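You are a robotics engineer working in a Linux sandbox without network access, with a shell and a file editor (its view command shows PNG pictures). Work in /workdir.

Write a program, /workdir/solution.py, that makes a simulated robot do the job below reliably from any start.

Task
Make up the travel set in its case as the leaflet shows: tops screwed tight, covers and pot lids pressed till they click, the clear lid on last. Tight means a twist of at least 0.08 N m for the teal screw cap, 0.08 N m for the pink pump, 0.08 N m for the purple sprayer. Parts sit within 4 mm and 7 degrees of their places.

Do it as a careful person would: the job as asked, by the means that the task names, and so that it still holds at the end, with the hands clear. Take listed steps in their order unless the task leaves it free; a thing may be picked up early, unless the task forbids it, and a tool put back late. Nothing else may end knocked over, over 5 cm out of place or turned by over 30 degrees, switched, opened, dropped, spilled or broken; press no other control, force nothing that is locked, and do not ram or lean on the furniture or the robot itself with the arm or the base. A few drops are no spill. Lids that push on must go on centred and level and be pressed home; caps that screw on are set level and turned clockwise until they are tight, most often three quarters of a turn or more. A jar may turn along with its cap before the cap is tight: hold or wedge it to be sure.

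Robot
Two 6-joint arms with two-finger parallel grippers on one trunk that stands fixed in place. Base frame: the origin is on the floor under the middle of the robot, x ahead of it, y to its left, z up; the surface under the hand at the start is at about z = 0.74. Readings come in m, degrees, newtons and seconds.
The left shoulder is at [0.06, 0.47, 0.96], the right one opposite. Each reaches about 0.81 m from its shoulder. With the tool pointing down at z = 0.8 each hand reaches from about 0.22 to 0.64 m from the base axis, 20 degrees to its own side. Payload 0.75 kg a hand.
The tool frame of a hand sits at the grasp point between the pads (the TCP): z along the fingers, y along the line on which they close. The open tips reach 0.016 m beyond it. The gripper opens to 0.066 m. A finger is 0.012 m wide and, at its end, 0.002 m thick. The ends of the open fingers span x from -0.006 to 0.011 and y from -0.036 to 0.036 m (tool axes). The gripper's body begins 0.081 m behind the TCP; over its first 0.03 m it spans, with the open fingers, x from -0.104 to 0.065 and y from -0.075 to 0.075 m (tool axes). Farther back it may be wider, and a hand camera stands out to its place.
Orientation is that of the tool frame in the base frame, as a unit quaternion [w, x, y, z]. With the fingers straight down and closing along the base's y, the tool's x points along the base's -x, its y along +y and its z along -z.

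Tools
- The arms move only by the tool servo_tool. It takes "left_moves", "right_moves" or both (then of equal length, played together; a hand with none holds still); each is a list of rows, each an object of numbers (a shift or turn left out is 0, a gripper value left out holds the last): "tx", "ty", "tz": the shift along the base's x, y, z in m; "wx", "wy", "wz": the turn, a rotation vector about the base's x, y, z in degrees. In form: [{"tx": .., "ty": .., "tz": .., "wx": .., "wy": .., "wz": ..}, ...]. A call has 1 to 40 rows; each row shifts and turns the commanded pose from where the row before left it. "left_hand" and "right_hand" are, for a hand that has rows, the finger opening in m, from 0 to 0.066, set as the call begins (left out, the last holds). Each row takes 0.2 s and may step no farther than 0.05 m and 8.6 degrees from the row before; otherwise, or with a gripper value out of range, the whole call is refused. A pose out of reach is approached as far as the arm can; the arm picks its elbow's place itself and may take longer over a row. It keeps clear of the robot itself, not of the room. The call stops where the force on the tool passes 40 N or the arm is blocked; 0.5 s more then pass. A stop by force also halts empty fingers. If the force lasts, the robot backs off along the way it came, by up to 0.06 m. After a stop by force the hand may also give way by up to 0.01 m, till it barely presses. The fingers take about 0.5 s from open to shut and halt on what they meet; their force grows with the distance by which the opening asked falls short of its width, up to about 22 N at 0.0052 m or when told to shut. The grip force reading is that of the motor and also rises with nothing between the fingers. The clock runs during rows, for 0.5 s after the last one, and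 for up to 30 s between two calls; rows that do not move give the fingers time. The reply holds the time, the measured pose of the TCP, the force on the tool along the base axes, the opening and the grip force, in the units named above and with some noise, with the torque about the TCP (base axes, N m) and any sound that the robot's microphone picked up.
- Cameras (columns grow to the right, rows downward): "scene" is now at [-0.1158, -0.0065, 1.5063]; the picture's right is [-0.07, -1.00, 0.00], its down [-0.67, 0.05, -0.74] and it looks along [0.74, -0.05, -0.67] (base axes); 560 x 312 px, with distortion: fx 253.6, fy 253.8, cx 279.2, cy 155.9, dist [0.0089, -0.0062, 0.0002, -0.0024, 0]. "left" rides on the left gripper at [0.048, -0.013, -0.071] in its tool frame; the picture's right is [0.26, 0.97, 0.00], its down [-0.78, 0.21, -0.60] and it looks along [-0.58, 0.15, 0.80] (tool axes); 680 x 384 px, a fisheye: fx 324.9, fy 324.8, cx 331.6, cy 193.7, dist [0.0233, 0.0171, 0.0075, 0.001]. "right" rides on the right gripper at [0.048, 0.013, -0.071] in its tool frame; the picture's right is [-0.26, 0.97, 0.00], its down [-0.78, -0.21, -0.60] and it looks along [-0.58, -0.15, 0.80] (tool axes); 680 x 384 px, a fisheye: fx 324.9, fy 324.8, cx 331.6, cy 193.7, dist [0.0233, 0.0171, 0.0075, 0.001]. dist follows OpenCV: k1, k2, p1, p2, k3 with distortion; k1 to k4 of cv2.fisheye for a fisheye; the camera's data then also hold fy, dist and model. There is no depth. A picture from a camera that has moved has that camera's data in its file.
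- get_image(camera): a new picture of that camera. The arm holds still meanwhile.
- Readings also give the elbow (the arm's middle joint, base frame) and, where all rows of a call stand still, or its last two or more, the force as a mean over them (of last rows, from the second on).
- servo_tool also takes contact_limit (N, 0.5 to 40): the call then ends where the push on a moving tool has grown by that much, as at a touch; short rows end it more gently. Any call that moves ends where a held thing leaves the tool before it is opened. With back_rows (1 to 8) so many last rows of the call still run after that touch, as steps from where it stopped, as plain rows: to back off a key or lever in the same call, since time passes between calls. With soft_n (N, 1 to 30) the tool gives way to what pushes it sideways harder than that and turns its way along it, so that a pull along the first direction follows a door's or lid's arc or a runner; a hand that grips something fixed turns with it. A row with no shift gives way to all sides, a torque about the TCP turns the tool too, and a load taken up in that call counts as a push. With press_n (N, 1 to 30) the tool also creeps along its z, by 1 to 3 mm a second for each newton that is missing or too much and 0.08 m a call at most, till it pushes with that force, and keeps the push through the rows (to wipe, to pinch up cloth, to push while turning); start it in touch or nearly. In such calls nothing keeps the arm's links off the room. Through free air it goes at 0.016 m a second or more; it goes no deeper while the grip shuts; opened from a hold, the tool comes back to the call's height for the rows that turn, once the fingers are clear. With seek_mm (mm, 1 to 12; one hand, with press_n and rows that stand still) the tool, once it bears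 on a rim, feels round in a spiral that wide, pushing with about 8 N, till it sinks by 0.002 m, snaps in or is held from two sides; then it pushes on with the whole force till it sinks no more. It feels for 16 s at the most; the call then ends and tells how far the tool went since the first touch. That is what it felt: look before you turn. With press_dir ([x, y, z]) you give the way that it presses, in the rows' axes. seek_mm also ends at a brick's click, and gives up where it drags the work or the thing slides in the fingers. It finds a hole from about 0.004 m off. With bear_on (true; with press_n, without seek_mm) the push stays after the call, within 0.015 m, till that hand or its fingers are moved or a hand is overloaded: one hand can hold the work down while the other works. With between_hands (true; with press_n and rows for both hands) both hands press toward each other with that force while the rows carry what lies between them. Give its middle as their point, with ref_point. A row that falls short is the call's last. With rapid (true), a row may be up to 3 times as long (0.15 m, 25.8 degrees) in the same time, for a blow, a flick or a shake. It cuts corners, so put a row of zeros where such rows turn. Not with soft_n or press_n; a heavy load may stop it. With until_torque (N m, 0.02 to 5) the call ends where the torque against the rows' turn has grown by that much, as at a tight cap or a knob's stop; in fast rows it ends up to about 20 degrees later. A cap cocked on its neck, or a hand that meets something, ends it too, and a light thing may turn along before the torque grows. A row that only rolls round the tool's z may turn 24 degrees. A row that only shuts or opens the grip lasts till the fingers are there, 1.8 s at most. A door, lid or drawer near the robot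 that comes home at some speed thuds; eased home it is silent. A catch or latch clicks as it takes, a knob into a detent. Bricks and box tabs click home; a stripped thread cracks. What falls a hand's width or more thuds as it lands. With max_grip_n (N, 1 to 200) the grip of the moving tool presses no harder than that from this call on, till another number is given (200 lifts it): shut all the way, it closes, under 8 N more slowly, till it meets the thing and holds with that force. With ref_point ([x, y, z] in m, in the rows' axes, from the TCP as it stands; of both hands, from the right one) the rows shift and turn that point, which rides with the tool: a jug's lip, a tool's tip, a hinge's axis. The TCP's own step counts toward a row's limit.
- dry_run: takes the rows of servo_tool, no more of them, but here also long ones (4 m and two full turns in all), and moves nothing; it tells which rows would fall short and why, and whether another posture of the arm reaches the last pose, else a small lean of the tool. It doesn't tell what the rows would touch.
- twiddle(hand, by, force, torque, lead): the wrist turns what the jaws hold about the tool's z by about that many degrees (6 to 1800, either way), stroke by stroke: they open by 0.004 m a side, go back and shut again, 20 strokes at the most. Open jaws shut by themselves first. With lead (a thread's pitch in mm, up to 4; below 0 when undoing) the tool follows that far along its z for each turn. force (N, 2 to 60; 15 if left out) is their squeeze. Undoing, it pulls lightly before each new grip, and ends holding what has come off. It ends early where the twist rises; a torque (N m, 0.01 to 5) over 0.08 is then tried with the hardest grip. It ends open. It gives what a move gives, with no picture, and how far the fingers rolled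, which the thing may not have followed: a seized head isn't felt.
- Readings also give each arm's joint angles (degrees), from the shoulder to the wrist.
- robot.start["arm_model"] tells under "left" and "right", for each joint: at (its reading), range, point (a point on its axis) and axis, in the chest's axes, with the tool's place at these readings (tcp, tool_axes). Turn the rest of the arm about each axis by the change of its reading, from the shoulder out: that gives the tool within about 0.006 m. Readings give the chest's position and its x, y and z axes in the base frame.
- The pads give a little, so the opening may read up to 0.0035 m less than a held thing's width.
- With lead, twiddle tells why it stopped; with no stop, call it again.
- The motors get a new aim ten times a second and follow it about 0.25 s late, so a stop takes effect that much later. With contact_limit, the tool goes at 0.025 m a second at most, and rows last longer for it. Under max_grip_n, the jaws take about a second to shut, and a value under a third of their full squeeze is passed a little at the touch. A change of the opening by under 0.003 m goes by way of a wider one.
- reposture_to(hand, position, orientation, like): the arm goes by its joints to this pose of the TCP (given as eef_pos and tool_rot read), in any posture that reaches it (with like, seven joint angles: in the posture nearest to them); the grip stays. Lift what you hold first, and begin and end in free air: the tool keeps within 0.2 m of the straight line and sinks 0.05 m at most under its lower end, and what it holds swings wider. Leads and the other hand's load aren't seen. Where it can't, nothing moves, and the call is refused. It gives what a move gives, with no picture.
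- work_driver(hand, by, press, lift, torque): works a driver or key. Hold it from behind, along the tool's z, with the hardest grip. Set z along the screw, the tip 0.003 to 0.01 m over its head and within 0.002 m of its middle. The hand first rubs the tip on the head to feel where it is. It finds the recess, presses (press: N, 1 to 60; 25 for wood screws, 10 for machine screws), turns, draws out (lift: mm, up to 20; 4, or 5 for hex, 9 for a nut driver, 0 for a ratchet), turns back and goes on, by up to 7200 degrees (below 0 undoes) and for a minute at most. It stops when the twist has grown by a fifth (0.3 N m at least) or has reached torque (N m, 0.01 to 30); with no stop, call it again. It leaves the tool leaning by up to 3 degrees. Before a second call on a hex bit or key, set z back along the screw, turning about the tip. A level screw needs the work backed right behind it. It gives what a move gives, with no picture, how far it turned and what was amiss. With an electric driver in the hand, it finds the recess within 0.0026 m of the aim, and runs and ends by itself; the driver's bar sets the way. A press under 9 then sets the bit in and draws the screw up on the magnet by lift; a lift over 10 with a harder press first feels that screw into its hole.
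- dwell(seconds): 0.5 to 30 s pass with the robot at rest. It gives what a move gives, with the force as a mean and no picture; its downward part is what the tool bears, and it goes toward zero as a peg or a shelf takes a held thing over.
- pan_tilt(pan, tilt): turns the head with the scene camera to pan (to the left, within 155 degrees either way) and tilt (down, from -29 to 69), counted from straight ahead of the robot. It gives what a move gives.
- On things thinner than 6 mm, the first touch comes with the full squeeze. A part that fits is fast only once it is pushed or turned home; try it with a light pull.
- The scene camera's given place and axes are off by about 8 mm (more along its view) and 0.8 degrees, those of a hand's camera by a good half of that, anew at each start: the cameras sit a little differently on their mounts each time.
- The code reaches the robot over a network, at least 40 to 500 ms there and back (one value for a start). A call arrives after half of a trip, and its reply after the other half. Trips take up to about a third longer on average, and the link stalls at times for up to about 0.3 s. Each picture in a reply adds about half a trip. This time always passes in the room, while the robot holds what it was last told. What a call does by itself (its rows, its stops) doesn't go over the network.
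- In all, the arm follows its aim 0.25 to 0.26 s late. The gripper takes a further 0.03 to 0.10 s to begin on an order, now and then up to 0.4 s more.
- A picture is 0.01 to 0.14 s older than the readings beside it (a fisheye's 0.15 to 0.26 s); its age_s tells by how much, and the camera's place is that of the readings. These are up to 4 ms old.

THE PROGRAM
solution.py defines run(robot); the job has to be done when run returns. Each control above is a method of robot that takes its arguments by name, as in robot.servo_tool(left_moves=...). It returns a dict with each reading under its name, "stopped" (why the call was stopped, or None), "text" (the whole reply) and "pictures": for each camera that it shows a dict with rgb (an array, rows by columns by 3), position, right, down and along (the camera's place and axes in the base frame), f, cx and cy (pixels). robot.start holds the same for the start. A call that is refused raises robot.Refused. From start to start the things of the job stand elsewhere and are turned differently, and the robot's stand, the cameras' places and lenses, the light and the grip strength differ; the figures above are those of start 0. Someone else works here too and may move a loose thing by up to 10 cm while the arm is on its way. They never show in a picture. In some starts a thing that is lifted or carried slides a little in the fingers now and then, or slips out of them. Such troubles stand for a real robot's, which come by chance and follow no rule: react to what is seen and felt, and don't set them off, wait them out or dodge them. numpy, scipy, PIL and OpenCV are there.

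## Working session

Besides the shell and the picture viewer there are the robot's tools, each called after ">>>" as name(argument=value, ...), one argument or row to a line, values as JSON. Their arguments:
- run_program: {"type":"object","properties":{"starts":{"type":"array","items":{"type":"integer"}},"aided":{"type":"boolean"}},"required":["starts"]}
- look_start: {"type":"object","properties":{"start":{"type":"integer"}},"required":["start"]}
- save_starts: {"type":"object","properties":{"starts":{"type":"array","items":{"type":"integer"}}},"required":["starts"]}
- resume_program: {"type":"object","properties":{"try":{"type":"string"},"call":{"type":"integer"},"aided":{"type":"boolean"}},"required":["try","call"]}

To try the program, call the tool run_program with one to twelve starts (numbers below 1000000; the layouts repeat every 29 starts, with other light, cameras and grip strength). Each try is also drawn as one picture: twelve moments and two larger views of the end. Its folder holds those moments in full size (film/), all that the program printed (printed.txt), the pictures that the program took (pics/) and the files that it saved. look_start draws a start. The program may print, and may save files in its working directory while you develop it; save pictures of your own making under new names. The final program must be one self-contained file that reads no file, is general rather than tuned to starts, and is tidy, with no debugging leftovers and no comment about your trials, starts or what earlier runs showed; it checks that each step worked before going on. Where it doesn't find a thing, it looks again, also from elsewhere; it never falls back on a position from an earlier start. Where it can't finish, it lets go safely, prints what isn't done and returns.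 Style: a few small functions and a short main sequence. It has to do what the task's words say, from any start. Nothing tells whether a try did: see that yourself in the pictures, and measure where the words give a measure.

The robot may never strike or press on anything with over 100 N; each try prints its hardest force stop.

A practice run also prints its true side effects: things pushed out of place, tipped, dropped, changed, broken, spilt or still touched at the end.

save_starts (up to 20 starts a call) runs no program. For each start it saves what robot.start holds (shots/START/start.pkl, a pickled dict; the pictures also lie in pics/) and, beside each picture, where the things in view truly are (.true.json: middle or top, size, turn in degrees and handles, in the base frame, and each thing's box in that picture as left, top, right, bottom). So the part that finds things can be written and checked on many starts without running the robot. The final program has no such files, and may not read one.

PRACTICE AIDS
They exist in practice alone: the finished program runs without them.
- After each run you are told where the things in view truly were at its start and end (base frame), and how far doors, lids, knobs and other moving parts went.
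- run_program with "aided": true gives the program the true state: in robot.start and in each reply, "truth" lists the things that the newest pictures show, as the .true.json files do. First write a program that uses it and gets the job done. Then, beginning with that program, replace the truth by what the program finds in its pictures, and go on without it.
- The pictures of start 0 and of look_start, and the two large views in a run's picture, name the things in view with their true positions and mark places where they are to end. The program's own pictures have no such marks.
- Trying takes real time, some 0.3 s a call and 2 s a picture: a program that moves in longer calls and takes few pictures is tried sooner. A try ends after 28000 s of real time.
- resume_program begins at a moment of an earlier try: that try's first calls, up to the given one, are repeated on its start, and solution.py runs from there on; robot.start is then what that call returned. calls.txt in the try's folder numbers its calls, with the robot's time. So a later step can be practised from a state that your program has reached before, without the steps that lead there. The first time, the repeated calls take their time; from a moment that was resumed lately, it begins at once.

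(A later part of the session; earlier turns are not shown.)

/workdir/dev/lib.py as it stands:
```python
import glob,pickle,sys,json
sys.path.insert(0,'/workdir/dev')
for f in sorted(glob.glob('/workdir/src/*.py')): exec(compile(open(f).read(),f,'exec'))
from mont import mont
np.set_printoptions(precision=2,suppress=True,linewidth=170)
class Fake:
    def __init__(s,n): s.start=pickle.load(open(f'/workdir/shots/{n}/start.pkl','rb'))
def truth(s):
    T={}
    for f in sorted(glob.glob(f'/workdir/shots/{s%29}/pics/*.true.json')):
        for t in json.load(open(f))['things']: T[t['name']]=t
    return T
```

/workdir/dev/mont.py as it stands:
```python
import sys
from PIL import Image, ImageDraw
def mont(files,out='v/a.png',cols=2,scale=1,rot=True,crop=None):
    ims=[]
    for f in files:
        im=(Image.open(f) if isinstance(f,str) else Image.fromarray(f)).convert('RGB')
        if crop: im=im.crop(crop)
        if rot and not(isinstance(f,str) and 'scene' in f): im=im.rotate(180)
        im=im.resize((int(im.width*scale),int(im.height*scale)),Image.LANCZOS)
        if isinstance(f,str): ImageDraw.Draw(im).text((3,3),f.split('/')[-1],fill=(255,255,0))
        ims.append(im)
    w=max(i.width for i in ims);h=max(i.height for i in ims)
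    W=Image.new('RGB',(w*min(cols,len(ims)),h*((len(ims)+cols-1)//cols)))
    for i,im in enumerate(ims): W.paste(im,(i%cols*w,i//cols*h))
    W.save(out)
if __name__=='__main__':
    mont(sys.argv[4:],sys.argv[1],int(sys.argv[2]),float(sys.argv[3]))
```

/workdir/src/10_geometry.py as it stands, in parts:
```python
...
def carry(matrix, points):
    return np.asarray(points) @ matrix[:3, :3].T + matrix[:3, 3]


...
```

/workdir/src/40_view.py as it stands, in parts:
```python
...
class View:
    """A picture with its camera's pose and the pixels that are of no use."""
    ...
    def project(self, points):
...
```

```bash
cd /workdir; cat /tmp/top.txt | cut -c1-150; head -4 runs/007_start13/printed.txt; cp runs/007_start13/cal13.pkl dev/; sed -n 38,46p runs/007_start13/calls.txt; cd dev; python3 -c "
from lib import *
ld=lambda n:pickle.load(open('../runs/007_start13/'+n+'.pkl','rb'))
N=['teal travel bottle','green travel pot','pink travel bottle','pink pump','teal screw cap','green pot lid','pink pump cover','purple sprayer cover','purple sprayer']
ims=[]
for n in N:
  for i in(0,1):
    d=ld(n.replace(' ','_')+str(i));v=View(d['pic'],d['cam']);u=v.project(np.array(truth(13)[n]['centre'])*1000)
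    h=110 if n in N[:4]+N[-1:] else 70
    ims.append(cv2.resize(cv2.getRectSubPix(d['pic']['rgb'],(2*h,2*h),tuple(u.round()+.5)),(300,300),interpolation=cv2.INTER_CUBIC))
mont(ims,'../v/a.png',6)
ims=[]
for b in(0,90,-90):
    d=ld('hand%d'%b);v=View(d['pic'],d['cam']);im=cv2.resize((255*(d['pic']['rgb']/255)**.55).astype('u1'),None,fx=2,fy=2,interpolation=cv2.INTER_CUBIC)
    for a in range(-120,121,20):
        for z in range(-280,21,20):
            u=(v.project(carry(d['other'],(a,0,z) if b==0 else (0,a,z)))+.5)*2;cv2.circle(im,tuple(u.astype(int)),2 if a%100==0 or z%100==0 else 1,(255,0,0) if a%100 or z%100 else (0,255,0),-1)
    ims.append(im[:,400:1000])
mont(ims,'../v/b.png',3)
"
```

```text
0.06 0.21 0.17 1/129 1675
USER       PID %CPU %MEM    VSZ   RSS TTY      STAT START   TIME COMMAND
root         1  0.4  0.3  66848 14132 ?        S<Ll 13:24   0:06 /process_api --firecracker-init --addr 0.0.0.0:2024 --max-ws-buffer-size 32768 --bloc
root         2  0.0  0.0      0     0 ?        S    13:24   0:00 [kthreadd]
root         3  0.0  0.0      0     0 ?        S    13:24   0:00 [pool_workqueue_release]
root         4  0.0  0.0      0     0 ?        I<   13:24   0:00 [kworker/R-rcu_gp]
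root         5  0.0  0.0      0     0 ?        I<   13:24   0:00 [kworker/R-sync_wq]
root         6  0.0  0.0      0     0 ?        I<   13:24   0:00 [kworker/R-kvfree_rcu_reclaim]
root         7  0.0  0.0      0     0 ?        I<   13:24   0:00 [kworker/R-slub_flushwq]
root         8  0.0  0.0      0     0 ?        I<   13:24   0:00 [kworker/R-netns]
root        10  0.0  0.0      0     0 ?        I<   13:24   0:00 [kworker/0:0H-kblockd]
root        12  0.0  0.0      0     0 ?        I    13:24   0:00 [kworker/u8:0-ext4-rsv-conversion]
root        13  0.0  0.0      0     0 ?        I<   13:24   0:00 [kworker/R-mm_percpu_wq]
root        14  0.0  0.0      0     0 ?        S    13:24   0:00 [ksoftirqd/0]
root        15  0.0  0.0      0     0 ?        R    13:24   0:00 [rcu_preempt]
root        16  0.0  0.0      0     0 ?        S    13:24   0:00 [rcu_exp_par_gp_kthread_worker/0]
root        17  0.0  0.0      0     0 ?        S    13:24   0:00 [rcu_exp_gp_kthread_worker]
root        18  0.0  0.0      0     0 ?        S    13:24   0:00 [migration/0]
root        19  0.0  0.0      0     0 ?        I<   13:24   0:00 [kworker/R-vmap_drain]
root        20  0.0  0.0      0     0 ?        I<   13:24   0:00 [kworker/R-vmap_drain_helpers]
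root        21  0.0  0.0      0     0 ?        S    13:24   0:00 [cpuhp/0]
left 9 [-0.37  0.3  -0.39  2.5   1.18  1.86  2.91  2.15 -0.64 -0.22 -0.09  0.37  7.18 -4.15 -6.96  0.12 -0.09 -0.27] 0.4689136694837555 [-0.06 -0.1   0.64  0.02 -0.27  0.05] 37.6626923084259
right 9 [ 0.13  0.18 -0.61 -0.61  1.12  0.37  2.16  0.11 -0.92  0.07  0.16  0.13 -8.87  0.71  0.54 -0.15  0.29  0.04] 0.5635323413694385 [ 0.07  0.23  0.19 -0.24  0.31 -0.25] 36.848090410232544
cal done 77.4
0 [ 0.09 -0.73 -1.06  0.3   0.36  0.14] [46.18 48.39 52.17 -3.02 60.45 -1.37]
38 71.0 s servo_tool
39 71.1 s get_image
40 73.0 s servo_tool
41 73.1 s get_image
42 77.4 s servo_tool
43 80.8 s servo_tool
44 81.0 s get_image
45 84.2 s servo_tool
46 84.4 s get_image
```

View /workdir/v/a.png

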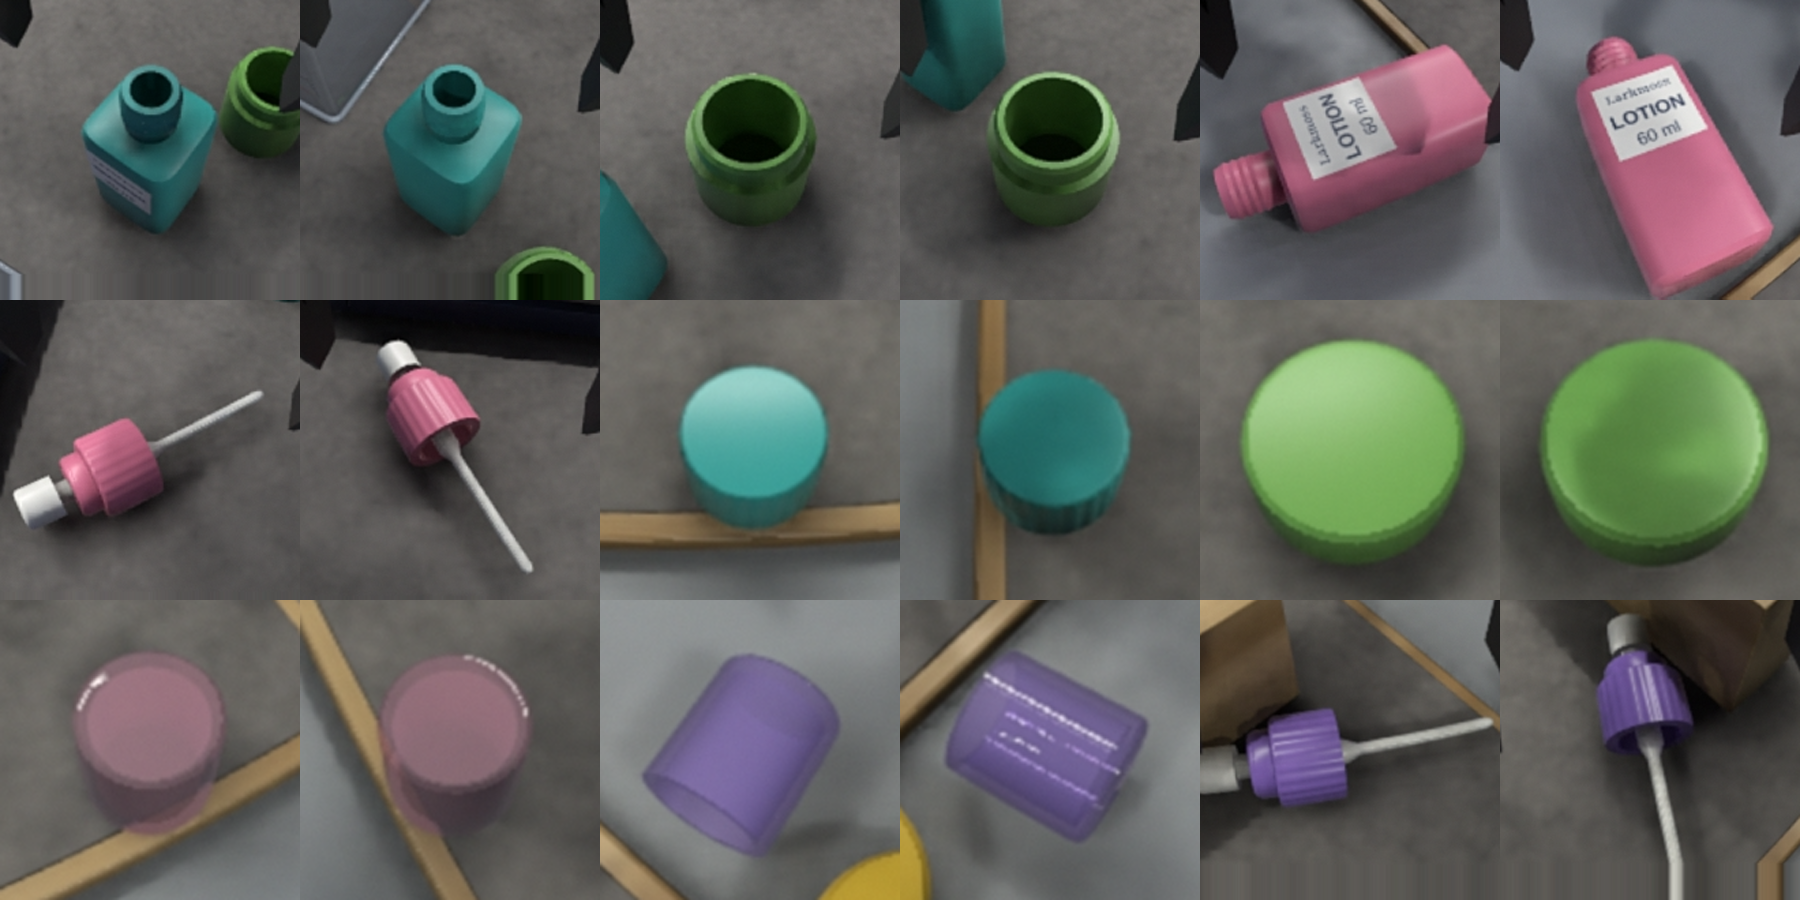

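View /workdir/v/b.png

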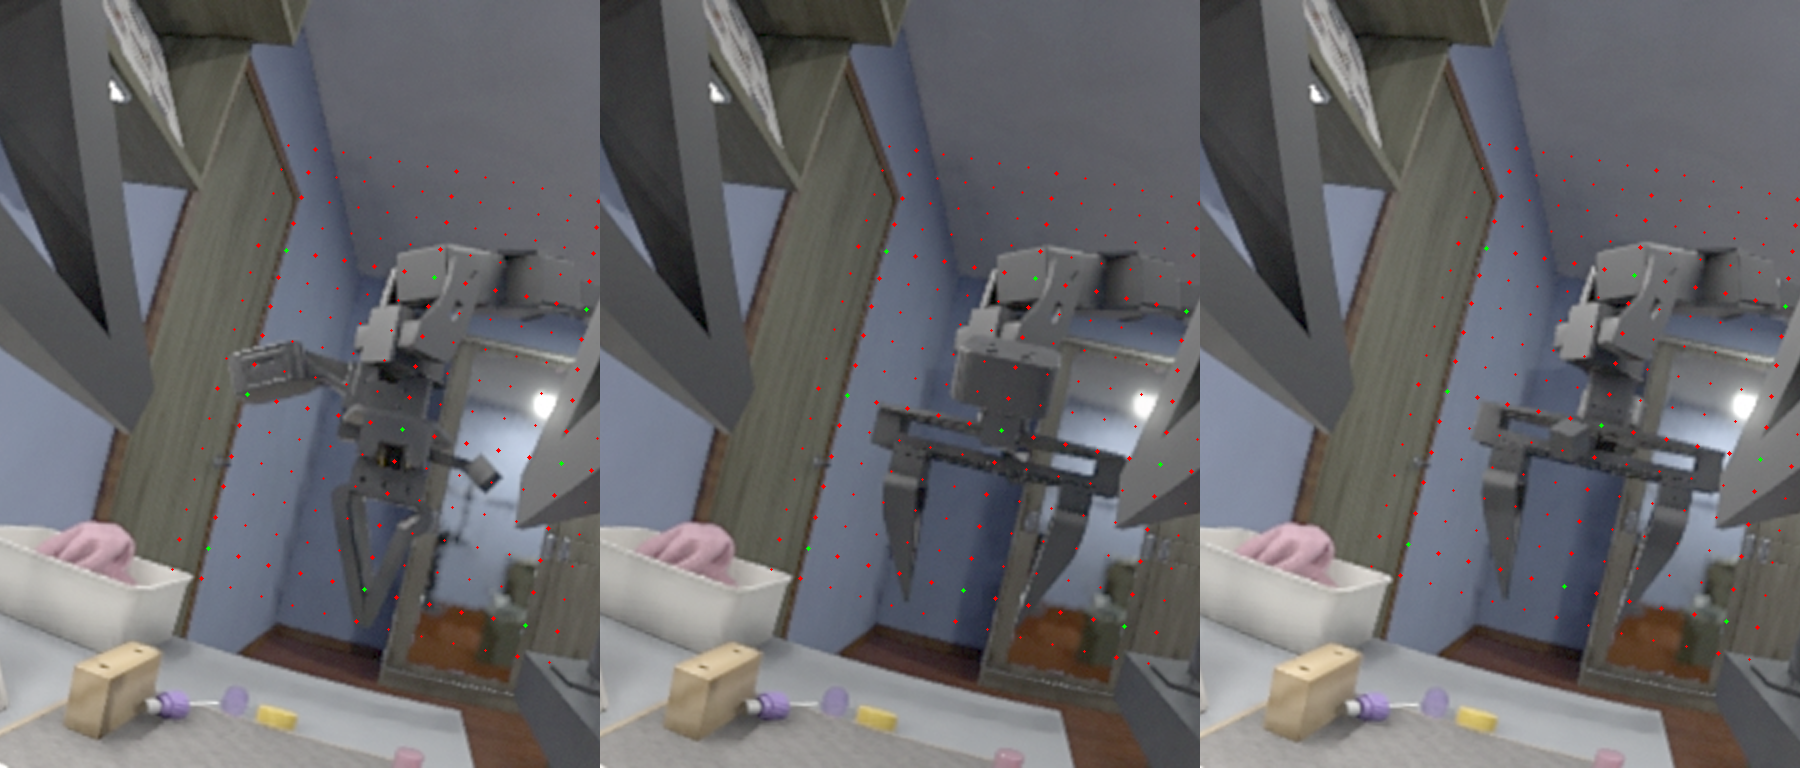

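```bash
cd /workdir && ls && ls src dev runs && cat src/10_geometry.py src/20_things.py src/30_arm.py
```

```text
dev
pics
runs
shots
solution.py
src
start0
tru.py
v
dev:
an1.py
an10.py
an1b.py
an2.py
an3.py
an4.py
an5.py
an6.py
an7.py
an8.py
an9.py
base.py
cal13.pkl
cam.py
e1.py
e2.py
e3.py
fing.pkl
lib.py
mont.py
tr.pkl
xc.py

runs:
003_start6
004_start0
005_start1
005_start13
005_start2
005_start6
006_start13
007_start13

src:
10_geometry.py
20_things.py
30_arm.py
40_view.py
50_calibrate.py
"""Makes up the travel set in its case, in the leaflet's order.

Lengths are in mm and angles in degrees; poses are 4x4 matrices. The arms' readings are
calibrated against the case first, so that cameras and fingers share one accurate frame.
"""
import itertools
from dataclasses import dataclass
from functools import cached_property, lru_cache

import cv2
import numpy as np
from numpy.linalg import inv, norm
from scipy import ndimage


class Trouble(Exception):
    """A step did not work out."""


# ---------------------------------------------------------------- geometry

def pose(shift=(0, 0, 0), turn=(0, 0, 0)):
    matrix = np.eye(4)
    matrix[:3, :3] = cv2.Rodrigues(np.radians(np.array(turn, float)))[0]
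    matrix[:3, 3] = shift
    return matrix


def spin(angle):
    return pose(turn=(0, 0, angle))


def pitch(angle):
    return pose(turn=(0, angle, 0))


def rise(height):
    return pose((0, 0, height))


def twist(matrix):
    """Shift and rotation vector of a pose."""
    turn = cv2.Rodrigues(np.ascontiguousarray(matrix[:3, :3]))[0].ravel()
    return np.r_[matrix[:3, 3], np.degrees(turn)]


def nudged(matrix, change):
    """The pose shifted, and turned about its own origin, along the outer axes."""
    result = pose(matrix[:3, 3] + change[:3], change[3:6])
    result[:3, :3] = result[:3, :3] @ matrix[:3, :3]
    return result


def difference(goal, start):
    """The change that nudges start to goal."""
    return np.r_[goal[:3, 3] - start[:3, 3], twist(goal @ inv(start))[3:]]


def carry(matrix, points):
    return np.asarray(points) @ matrix[:3, :3].T + matrix[:3, 3]


def unit(vectors):
    return vectors / (norm(vectors, axis=-1, keepdims=True) + 1e-12)


def heading(vector):
    return np.degrees(np.arctan2(vector[1], vector[0]))


def tilt(vector):
    """Angle from straight up."""
    return np.degrees(np.arctan2(norm(vector[:2]), vector[2]))


def wrap(angle):
    return (angle + 180) % 360 - 180


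def solve(residual, spread, start=None, scale=np.inf, rounds=4):
    """Robust Gauss-Newton with a prior of the given spread about zero.

    Returns the solution, its residuals and its information matrix."""
    prior = np.diag(1 / np.square(np.array(spread, float)))
    x = np.zeros(len(spread)) if start is None else start
    for _ in range(rounds):
        error = residual(x)
        slopes = np.array([(residual(x + step) - error) / 0.01 for step in np.eye(len(x)) * 0.01])
        weighted = slopes / (1 + (error / scale) ** 2)
        information = weighted @ slopes.T + prior
        x = x - np.linalg.solve(information, weighted @ error + prior @ x)
    return x, residual(x), information


# ---------------------------------------------------------------- shapes

TABLE, FELT, DECK = 740.0, 748.0, 780.0  # heights of the table, the board and the case's white top


def outline(half_x, half_y, radius=0, at=(0, 0, 0), step=3.0, inward=False):
    """Edges (rows of point, tangent, outward) round a level rectangle with rounded corners."""
    rows = []
    for quarter, signs in enumerate(((1, 1), (-1, 1), (-1, -1), (1, -1))):
        corner = np.r_[np.multiply(signs, (half_x - radius, half_y - radius)), 0] + at
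        side = 2 * ((half_y if quarter % 2 else half_x) - radius)
        arc, straight = (np.arange(0.5, round(n / step)) / max(1, round(n / step)) for n in (1.57 * radius, side))
        for turned, gone in [(t, 0) for t in arc] + [(1, t) for t in straight]:
            outward, tangent = spin(90 * (quarter + turned))[:3, :2].T
            rows.append((corner + radius * outward + gone * side * tangent, tangent, -outward if inward else outward))
    return np.array(rows)


def segment(start, end, outward, count):
    return np.array([(point, unit(np.subtract(end, start)), outward) for point in np.linspace(start, end, count)])


# The case's frame: middle of its white top, x from the pots toward the bottles.
WELLS = {"teal": (27, 56), "pink": (27, 0), "purple": (27, -56), "yellow": (-29, 32), "green": (-29, -32)}
CASE_CUTOUTS = ([(18.05, 18.05, 6, (27, y, 0)) for y in (-56, 0, 56)]
                + [(3.7, 17.8, 0, (51.2, y, 0)) for y in (-56, 0, 56)]
                + [(20.2, 20.2, 20.2, (-29, y, 0)) for y in (-32, 32)]
                + [(7, 7, 0, (-29, y, 0)) for y in (-67.2, 67.2)])
CASE_EDGES = np.concatenate([outline(59.05, 86.05)] + [outline(*cutout, inward=True) for cutout in CASE_CUTOUTS])


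def both_fingers(points, opening):
    """Points of one finger, given from its tip's inner face, set on either side of the tool."""
    shifted = np.add(points, (0, opening / 2, 0))
    return [shifted, shifted * (1, -1, 1)]


def finger_edges(opening):
    edges = np.concatenate([segment((0, 0.08, 15.8), (7, 0.08, 15.75), (0, 0, 1), 8),
                            segment((-2.13, 0.28, 14), (-15.75, 3.98, -25), (-1, -1, 0), 20),
                            segment((8.88, 2.52, 14), (16.74, 19.52, -25), (1, 1, 0), 20)])
    edges[:, 0, 1] += opening / 2
    return np.concatenate([edges, edges * (1, -1, 1)])


def finger_pieces(opening):
    """The fingers as convex clouds of points, in the tool's frame."""
    corners = np.array([(8.5, 0, 16), (8.5, 1.7, 16), (-1.5, 0, 16), (-1.5, 1.7, 16), (19.5, 5.3, -39),
                        (19.5, 25.6, -39), (-33, 8.5, -75), (-33, 27, -75), (10, 8.5, -75), (10, 30, -75)])
    wedge = np.concatenate([np.linspace(a, b, 5) for a, b in itertools.combinations(corners, 2)])
    ring = outline(10.5, 10.5, 10.5)[:, 0]
    knuckle = np.concatenate([np.c_[ring[:, 0] + 16.5, np.full(len(ring), y), ring[:, 1] - 50] for y in (5.8, 17, 28)])
    return both_fingers(wedge, opening) + both_fingers(knuckle, opening)


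# ---------------------------------------------------------------- the arms

UPPER_ARM, FOREARM, HAND_LENGTH, ELBOW_OFFSET = np.hypot(300, 60), 300.0, 199.7, 11.31
OPEN = 66.0
JOINT_LOW = np.array([-100, -60, 30, -150, 12, -170])
JOINT_HIGH = np.array([100, 67.5, 150, 150, 122, 170])
FRICTION = np.array([0.24, 0.65, 0.37, 0.08, 0.07, 0.35])  # how far each joint trails its aim
DOWN = pitch(180)


def hand_pose(place, bearing, lean=0, roll=0):
    """Fingers down, their tips then swung out by lean toward the bearing."""
    return pose(place, (0, 0, bearing)) @ pitch(180 - lean) @ spin(roll)


class Arm:
    """One arm with its camera. Joint angles and poses are true ones unless named as read."""

    def __init__(self, robot, side):
        self.robot, self.side = robot, side
        self.sense = -1 if side == "left" else 1
        start = robot.start
        self.shoulder = 1000 * np.add(start["chest position"], start["arm_model"][side]["point"][1])
        self.base, self.offsets = pose(self.shoulder), np.zeros(6)
        self.note(start)
        self.mount = inv(self.read_tool(self.reading)) @ camera_pose(start["pictures"][side])
        self.trail = np.zeros(6)
        self.aim = self.reading + self.sag(self.reading)

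    def chain(self, q):
        """The tool's pose from the shoulder."""
        elbow = spin(self.sense * q[0]) @ pitch(q[1]) @ pose((60, 0, 300), (0, q[2], 0))
        wrist = elbow @ pose((0, 0, FOREARM), (0, 0, self.sense * q[3])) @ pitch(q[4])
        return wrist @ pose((0, 0, HAND_LENGTH), (0, 0, self.sense * q[5]))

    def unchain(self, tool):
        """Joint angles for a pose from the shoulder; the arm is straight if it is too far."""
        wrist = tool[:3, 3] - HAND_LENGTH * tool[:3, 2]
        span = min(norm(wrist), UPPER_ARM + FOREARM - 0.01)
        lift = np.degrees(np.arccos((UPPER_ARM ** 2 + span ** 2 - FOREARM ** 2) / (2 * UPPER_ARM * span)))
        bend = np.degrees(np.arccos((span ** 2 - UPPER_ARM ** 2 - FOREARM ** 2) / (2 * UPPER_ARM * FOREARM)))
        upper, lower = tilt(wrist) - lift - ELBOW_OFFSET, bend + ELBOW_OFFSET
        rest = pitch(-upper - lower) @ spin(-heading(wrist)) @ tool
        return np.array([self.sense * heading(wrist), upper, lower, self.sense * heading(rest[:, 2]),
                         tilt(rest[:, 2]), self.sense * heading((-rest[2, 0], rest[2, 1]))])

    def tool_at(self, q):
        return self.base @ self.chain(q)

    def joints_for(self, tool):
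        return self.unchain(inv(self.base) @ tool)

    def read_tool(self, reading):
        return pose(self.shoulder) @ self.chain(reading)

    @property
    def joints(self):
        return self.reading + self.offsets

    @property
    def tool(self):
        return self.tool_at(self.joints)

    @staticmethod
    def sag(q):
        """How far the aim has to lead each joint to bear the arm's weight."""
        upper, lower = np.sin(np.radians([q[1] + ELBOW_OFFSET, q[1] + q[2]]))
        return np.array([0, -1.2 * upper - 0.55 * lower, -0.55 * lower, 0, 0, 0])

    def note(self, reply):
        w, *axis = reply[self.side + "_tool_rot"]
        turn = unit(np.array(axis)) * 2 * np.degrees(np.arctan2(norm(axis), w))
        self.reading = self.unchain(pose(1000 * np.array(reply[self.side + "_eef_pos"]) - self.shoulder, turn))
        self.opening = 1000 * reply[self.side + "_grip_width"]
        self.force = np.array(reply[self.side + "_ft_force"])
        self.torque = np.array(reply[self.side + "_torque"])
        self.reply = reply

    def rows_to(self, aim, pace):
        """Rows that take the aim there along a straight line of the joints."""
        count = 1
        while True:
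            tools = [self.read_tool(q) for q in np.linspace(self.aim, aim, count + 1)]
            steps = np.array([difference(b, a) for a, b in zip(tools, tools[1:])])
            excess = max(norm(steps[:, :3], axis=1).max() / pace, norm(steps[:, 3:], axis=1).max() / 8.4)
            if excess <= 1:
                self.aim = aim
                return list(steps / [1000, 1000, 1000, 1, 1, 1])
            count = max(count + 1, int(count * excess))

    def drive(self, aims=(), pace=48, opening=None, rest=0, **options):
        """Runs through the aims at so many mm a row, then stands still for so many rows."""
        steps = [step for aim in aims for step in self.rows_to(aim, pace)] + [np.zeros(6)] * rest
        rows = [dict(zip(("tx", "ty", "tz", "wx", "wy", "wz"), map(float, step))) for step in steps]
        if opening is not None:
            options[self.side + "_hand"] = min(opening, OPEN) / 1000
        for first in range(0, len(rows), 40):
            self.note(self.robot.servo_tool(**{self.side + "_moves": rows[first:first + 40]}, **options))
            if self.reply["stopped"]:
                self.aim = self.reading + self.sag(self.reading)
                break

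    def move(self, *path, **options):
        """Goes through the joint angles, leading each joint by what weight and friction take."""
        aims, last = [], self.joints
        for q in path:
            self.trail = np.clip(self.trail + 8 * (q - last), -1, 1)
            aims.append(q - self.offsets + self.sag(q) + FRICTION * self.trail)
            last = q
        self.drive(aims, **options)

    def look(self):
        picture = self.robot.get_image(camera=self.side)["pictures"][self.side]
        view = View(picture, self.tool @ self.mount)
        for piece in finger_pieces(self.opening):
            view.hidden |= view.cover(carry(self.tool, piece), 2)
        return view
```

```bash
cd /workdir && cat src/40_view.py src/50_calibrate.py dev/lib.py dev/xc.py dev/e3.py
```

```text
# ---------------------------------------------------------------- pictures

def camera_pose(picture):
    u, _, v = np.linalg.svd(np.c_[picture["right"], picture["down"], picture["along"]])
    matrix = pose(1000 * np.array(picture["position"]))
    matrix[:3, :3] = u @ v
    return matrix


def sample(image, pixels):
    return cv2.remap(image, pixels.astype(np.float32), None, cv2.INTER_LINEAR, borderMode=cv2.BORDER_REPLICATE)


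def grown(mask, pixels):
    disc = cv2.getStructuringElement(cv2.MORPH_ELLIPSE, (2 * pixels + 1,) * 2)
    return cv2.dilate(mask.astype(np.uint8), disc) > 0


class View:
    """A picture with its camera's pose and the pixels that are of no use."""

    def __init__(self, picture, camera):
        self.rgb = picture["rgb"].astype(np.float32)
        self.camera = camera
        self.fisheye = picture["model"] == "fisheye"
        self.focal = np.array([picture["f"], picture["fy"]])
        self.centre = np.array([picture["cx"], picture["cy"]]) - 0.5
        self.distortion = np.array(picture["dist"], float)
        rows, columns = np.indices(self.rgb.shape[:2])
        self.hidden = np.hypot(columns - self.centre[0], rows - self.centre[1]) > 1.11 * self.focal[0]
        self.hidden[:2] = self.hidden[-2:] = self.hidden[:, :2] = self.hidden[:, -2:] = True

    def project(self, points):
        local = carry(inv(self.camera), points)
        radius, k = norm(local[..., :2], axis=-1) + 1e-9, self.distortion
        if self.fisheye:
            a = np.arctan2(radius, local[..., 2])
            bent = a * (1 + a * a * (k[0] + a * a * (k[1] + a * a * (k[2] + a * a * k[3]))))
        else:
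            a = np.minimum(radius / np.maximum(local[..., 2], 1), 2)
            bent = a * (1 + a * a * (k[0] + a * a * k[1]))
        return local[..., :2] * (bent / radius)[..., None] * self.focal + self.centre

    def rays(self, pixels):
        lens = cv2.fisheye if self.fisheye else cv2
        flat = ((np.reshape(pixels, (-1, 1, 2)) - self.centre) / self.focal).astype(float)
        flat = lens.undistortPoints(flat, np.eye(3), self.distortion)[:, 0]
        return unit(np.c_[flat, np.ones(len(flat))]) @ self.camera[:3, :3].T

    def on_level(self, pixels, height):
        rays, eye = self.rays(pixels), self.camera[:3, 3]
        return eye + rays * (height - eye[2]) / np.minimum(rays[:, 2:], -1e-3)

    def cover(self, points, margin=0):
        """The pixels that a convex thing takes up."""
        mask = np.zeros(self.hidden.shape, np.uint8)
        corners = np.clip(self.project(points), -2000, 2000) * 16
        cv2.fillConvexPoly(mask, cv2.convexHull(corners.astype(np.int32)), 1, shift=4)
        return grown(mask, margin)

    def shows(self, pixels, hidden=None):
        hidden = self.hidden if hidden is None else hidden
        index = np.clip(np.round(pixels), 0, np.array(hidden.shape[::-1]) - 1).astype(int)
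        return ~hidden[index[..., 1], index[..., 0]]

    @cached_property
    def whiteness(self):
        return self.rgb.min(axis=2)

    def edge_pixels(self, place, edges):
        """Where edges (rows of point, tangent, outward) show, with their outward normals."""
        pixels, ahead, outside = (self.project(carry(place, edges[:, 0] + 0.1 * step))
                                  for step in (0, edges[:, 1], edges[:, 2]))
        normals = unit((ahead - pixels)[:, ::-1] * [1, -1])
        return pixels, normals * np.sign(np.sum((outside - pixels) * normals, axis=1))[:, None]

    def match(self, place, edges, image, reach, least, hidden=None):
        """Pairs each edge point with the nearest steep outward fall of the image."""
        pixels, normals = self.edge_pixels(place, edges)
        steps = np.arange(-reach - 2, reach + 2.1, 0.5)
        lines = pixels[:, None] + normals[:, None] * steps[:, None]
        along = normals[:, None, ::-1] * [1, -1]
        profile = sum(sample(image, lines + k * along) for k in (-1, 0, 1)) / 3
        fall = -2 * ndimage.gaussian_filter1d(profile, 1.5, axis=1, order=1)
        fall = fall if fall.ndim == 2 else norm(fall, axis=2)
        before, here, after, steps = fall[:, 3:-5], fall[:, 4:-4], fall[:, 5:-3], steps[4:-4]
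        merit = here * (here >= before) * (here > after) * (here > least) * np.exp(-0.5 * (steps / reach) ** 2)
        merit *= self.shows(lines[:, 4:-4], hidden)
        best = np.arange(len(pixels)), merit.argmax(axis=1)
        bow = np.minimum(before[best] - 2 * here[best] + after[best], -1e-6)
        found = pixels + normals * (steps[best[1]] + 0.25 * (before[best] - after[best]) / bow)[:, None]
        shown = self.shows(pixels, hidden)
        good = shown & (merit[best] > 0)
        return Matches(self, edges[good, 0], found[good], normals[good], int(shown.sum()))


@dataclass
class Matches:
    view: View
    points: np.ndarray
    pixels: np.ndarray
    normals: np.ndarray
    sought: int

    def errors(self, place):
        return np.sum((self.view.project(carry(place, self.points)) - self.pixels) * self.normals, axis=1)


@dataclass
class Fit:
    place: np.ndarray
    share: float  # of the edge points sought, those that agree
    count: int
    information: np.ndarray


def fit_edges(find_matches, guess, spread, reaches):
    """Moves a pose till its edges lie on those in the pictures, searching ever more narrowly."""
    change = np.zeros(7)  # the last entry: how far all edges bleed outward, in pixels
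    for reach in reaches:
        groups = find_matches(nudged(guess, change), reach)

        def residual(x):
            place = nudged(guess, x)
            return np.concatenate([group.errors(place) for group in groups] + [[]]) + x[6]

        change, errors, information = solve(residual, np.r_[spread, 0.15], change, max(0.4, reach / 4), 3)
    count = int(np.sum(np.abs(errors) < 0.9))
    share = count / max(1, sum(group.sought for group in groups))
    return Fit(nudged(guess, change), share, count, information[:6, :6])


def rough_fit(view, guess, edges, image, reach):
    """Slides, turns and scales the edges' picture to where it fits best; gives that pose."""
    slope = np.stack(np.gradient(cv2.GaussianBlur(image, (0, 0), 2.5))[::-1], axis=-1)
    slope *= (~view.hidden / (norm(slope, axis=2) + 4))[..., None]
    pixels, normals = view.edge_pixels(guess, edges)
    middle, limit = pixels.mean(axis=0), np.array(image.shape[::-1]) - 1
    shifts = np.mgrid[-reach:reach + 1:3, -reach:reach + 1:3].reshape(2, -1).T
    trials = []
    for angle, size in itertools.product((-6, -3, 0, 3, 6), (0.92, 0.96, 1, 1.04, 1.08)):
        shape = (pixels - middle) @ spin(angle)[:2, :2] * size + middle
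        index = np.clip(np.round(shape).astype(int) + shifts[:, None], 0, limit)
        scores = -np.einsum("spk,pk->s", slope[index[..., 1], index[..., 0]], normals)
        trials.append((scores.max(), shape + shifts[scores.argmax()]))
    best = max(trials, key=lambda trial: trial[0])[1]
    change = solve(lambda x: (view.project(carry(nudged(guess, x), edges[:, 0])) - best).ravel() / 10,
                   (30, 30, 30, 3, 3, 3))[0]
    return nudged(guess, change)


# ---------------------------------------------------------------- the case and the calibration

def spot_case(view):
    """The case's rough pose and how well it matches, from a plan view of the picture."""
    cell = 4
    grid = np.mgrid[150:900:cell, -600:700:cell, DECK:DECK + 1].squeeze().transpose(1, 2, 0)
    plan = sample(view.whiteness, view.project(grid))
    trials = []
    for angle in range(0, 360, 5):
        template = np.zeros((57, 57), np.float32)
        for shape, shade in [((59, 86), 1.0)] + [(cutout, 0.3) for cutout in CASE_CUTOUTS]:
            corners = carry(spin(angle), outline(*shape)[:, 0])[:, 1::-1] / cell + 28
            cv2.fillConvexPoly(template, np.round(corners * 16).astype(np.int32), shade, shift=4)
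        _, score, _, (column, row) = cv2.minMaxLoc(cv2.matchTemplate(plan, template, cv2.TM_CCOEFF_NORMED))
        trials.append((score, pose(grid[row + 28, column + 28], (0, 0, angle))))
    return max(trials, key=lambda trial: trial[0])


def fit_case(view, guess, spread, reaches, hidden=None):
    return fit_edges(lambda place, reach: [view.match(place, CASE_EDGES, view.whiteness, reach, 4, hidden)],
                     guess, spread, reaches)


def whitening(fit, noise):
    return np.linalg.cholesky(inv(inv(fit.information) + np.diag(np.square(noise)))).T


class Calibration:
    """Finds an arm's joint offsets, the pose of its base and that of its camera on the hand."""

    SPREAD = (1, 0.5, 0.6, 2, 2, 2) + (15, 15, 1.5, 0.3, 0.3, 1) + (4, 4, 4, 0.5, 0.5, 0.5)

    def __init__(self, arm, case):
        self.arm, self.case, self.given_mount = arm, case, arm.mount
        self.values, self.sightings, self.views, self.fingers = np.zeros(18), [], [], None

    def unpack(self, x):
        return x[:6], nudged(pose(self.arm.shoulder), x[6:12]), nudged(self.given_mount, x[12:])

    def residual(self, x):
        offsets, base, mount = self.unpack(x)
        errors = [weights @ difference(base @ self.arm.chain(reading + offsets) @ mount @ seen, self.case)
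                  for reading, seen, weights in self.sightings]
        if self.fingers:
            seen, weights = self.fingers
            errors.append(weights @ twist(mount @ seen))
        return np.concatenate(errors)

    def update(self):
        self.values, self.errors, _ = solve(self.residual, self.SPREAD, self.values)
        self.arm.offsets, self.arm.base, self.arm.mount = self.unpack(self.values)

    def sight_case(self):
        view = self.arm.look()
        self.views.append(view)
        view.hidden = grown(view.hidden, 8)
        guess = rough_fit(view, self.case, CASE_EDGES[::3], view.whiteness, 66 if len(self.sightings) < 3 else 24)
        fit = fit_case(view, guess, (20, 20, 20, 5, 5, 5), (6, 4, 3, 2, 1.5))
        if fit.share > 0.6 and fit.count > 200:
            weights = whitening(fit, (0.2, 0.2, 0.25, 0.07, 0.07, 0.07))
            self.sightings.append((self.arm.reading, inv(view.camera) @ fit.place, weights))
            self.update()

    def sight_fingers(self):
        """In the mean of the pictures the room blurs away and the fingers stay."""
        darkness = -np.mean([view.rgb.mean(axis=2) for view in self.views], axis=0)
        view, edges = View(self.arm.robot.start["pictures"][self.arm.side], self.arm.mount), finger_edges(OPEN)
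        fit = fit_edges(lambda place, reach: [view.match(place, edges, darkness, reach, 3)],
                        np.eye(4), (1.5, 1.5, 1.5, 0.5, 0.5, 3), (14, 8, 4, 2))
        if fit.share > 0.6:
            self.fingers = inv(view.camera) @ fit.place, whitening(fit, (0.15, 0.15, 0.2, 0.05, 0.05, 0.05))
            self.update()


def viewpoint(arm, target, distance, swing, lean, roll):
    """Joint angles that show the target just beyond the fingertips, or None if there are none."""
    bearing = heading(target - arm.shoulder) + swing
    for more in range(0, 50, 4):
        tool = hand_pose((0, 0, 0), bearing, lean + more, roll)
        tool[:3, 3] = target - tool[:3, :3] @ (arm.mount[:3, 3] + distance * unit(np.array([-0.3, -0.12 * arm.sense, 1])))
        q = arm.joints_for(tool)
        if np.all((q > JOINT_LOW) & (q < JOINT_HIGH)):
            return q
    return None


def calibrate(arm, case):
    calibration = Calibration(arm, case)
    for distance, swing, lean, roll in ((270, 0, 0, 0), (290, -55, 28, 0), (340, 0, 35, 15), (290, 55, 28, 0),
                                        (255, 40, 15, 110), (270, -10, 35, 120), (290, 0, 10, 10),
                                        (270, -10, 30, -90), (255, -30, 5, -120)):
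        q = viewpoint(arm, case[:3, 3], distance, arm.sense * swing, lean, arm.sense * roll)
        if q is not None:
            arm.move(q, opening=OPEN, rest=2)
            calibration.sight_case()
    if len(calibration.sightings) < 5:
        raise Trouble(f"the {arm.side} camera does not make out the case")
    calibration.sight_fingers()
    return calibration


import glob,pickle,sys,json
sys.path.insert(0,'/workdir/dev')
for f in sorted(glob.glob('/workdir/src/*.py')): exec(compile(open(f).read(),f,'exec'))
from mont import mont
np.set_printoptions(precision=2,suppress=True,linewidth=170)
class Fake:
    def __init__(s,n): s.start=pickle.load(open(f'/workdir/shots/{n}/start.pkl','rb'))
def truth(s):
    T={}
    for f in sorted(glob.glob(f'/workdir/shots/{s%29}/pics/*.true.json')):
        for t in json.load(open(f))['things']: T[t['name']]=t
    return T
import pickle,time,os
np.set_printoptions(precision=2,suppress=True,linewidth=170)
def TR(reply,name): 
    t=[t for t in reply['truth'] if t['name']==name]; return t[0] if t else None
def park(arm): arm.move(arm.joints_for(hand_pose((300,-470*arm.sense,1040),0)))
def savecal(s,arms,case): pickle.dump(({a.side:(a.offsets,a.base,a.mount,a.aim,a.trail) for a in arms},case),open(f'cal{s}.pkl','wb'))
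def loadcal(robot,s):
    d,case=pickle.load(open(f'/workdir/dev/cal{s}.pkl','rb'));st=robot.start
    s0=pickle.load(open(f'/workdir/shots/{s}/start.pkl','rb'))
    for k in('arm_model','pictures'):st[k]=s0[k]
    arms=[Arm(robot,h) for h in('left','right')]
    for a in arms:a.offsets,a.base,a.mount,a.aim,a.trail=d[a.side]
    return arms,case
def keep(arm,name,**k):
    r=arm.robot.get_image(camera=arm.side);pickle.dump(dict(pic=r['pictures'][arm.side],cam=arm.tool@arm.mount,tool=arm.tool,w=arm.opening,truth=r.get('truth'),**k),open(name+'.pkl','wb'));return r
def quiet():
    print('\n'*12)
def run(robot):
    L,R=arms=[Arm(robot,h) for h in('left','right')]
    for a in arms: park(a)
    robot.pan_tilt(pan=0,tilt=52);r=robot.get_image(camera='scene');p=r['pictures']['scene'];v=View(p,camera_pose(p))
    case=pose(np.array(TR(robot.start,'travel case')['centre'])*1000+[0,0,16])
    for a in arms:
        t=time.time();c=calibrate(a,case);print(a.side,len(c.sightings),c.values,c.errors.std(),c.errors[-6:],time.time()-t);park(a)
    savecal(13,arms,case);print('cal done',R.reply['time_s'])
    for a,n in((L,'teal travel bottle'),(L,'green travel pot'),(L,'pink travel bottle'),(L,'pink pump'),(R,'teal screw cap'),(R,'green pot lid'),(R,'pink pump cover'),(R,'purple sprayer cover'),(R,'purple sprayer')):
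        c=np.array(TR(r,n)['centre'])*1000
        if n=='teal screw cap': park(L)
        for i,sw in enumerate((-45,45)):
            T=hand_pose(c+[0,0,75 if n=='teal travel bottle' else 55],heading(c-a.shoulder)+sw,5);up=hand_pose((c[0],c[1],930),heading(c-a.shoulder)+sw,5)
            a.move(*([a.joints_for(up)] if i==0 else []),a.joints_for(T),rest=2);keep(a,n.replace(' ','_')+str(i))
        a.move(a.joints_for(up))
    R.move(R.joints_for(hand_pose((380,-150,930),0)))
    L.move(L.joints_for(hand_pose((380,150,1000),-90,65)),rest=2)
    for b in(0,90,-90):
        R.move(R.joints_for(hand_pose((380,-150,930),b)),rest=2);keep(L,'hand%d'%b,other=R.tool)
    park(R)
    T=hand_pose((500,30,870),-45,18);L.move(L.joints_for(hand_pose((450,80,950),-45,18)),L.joints_for(T),rest=2)
    for k in range(30):
        d=np.array([1,1,1,1,1,1])*(.07 if k<14 else -.1)
        L.drive([L.aim+d]);print(k,L.aim-L.reading,L.reading)
    for k in range(3):L.drive(rest=1);print(k,L.aim-L.reading,L.reading)
    quiet()
```

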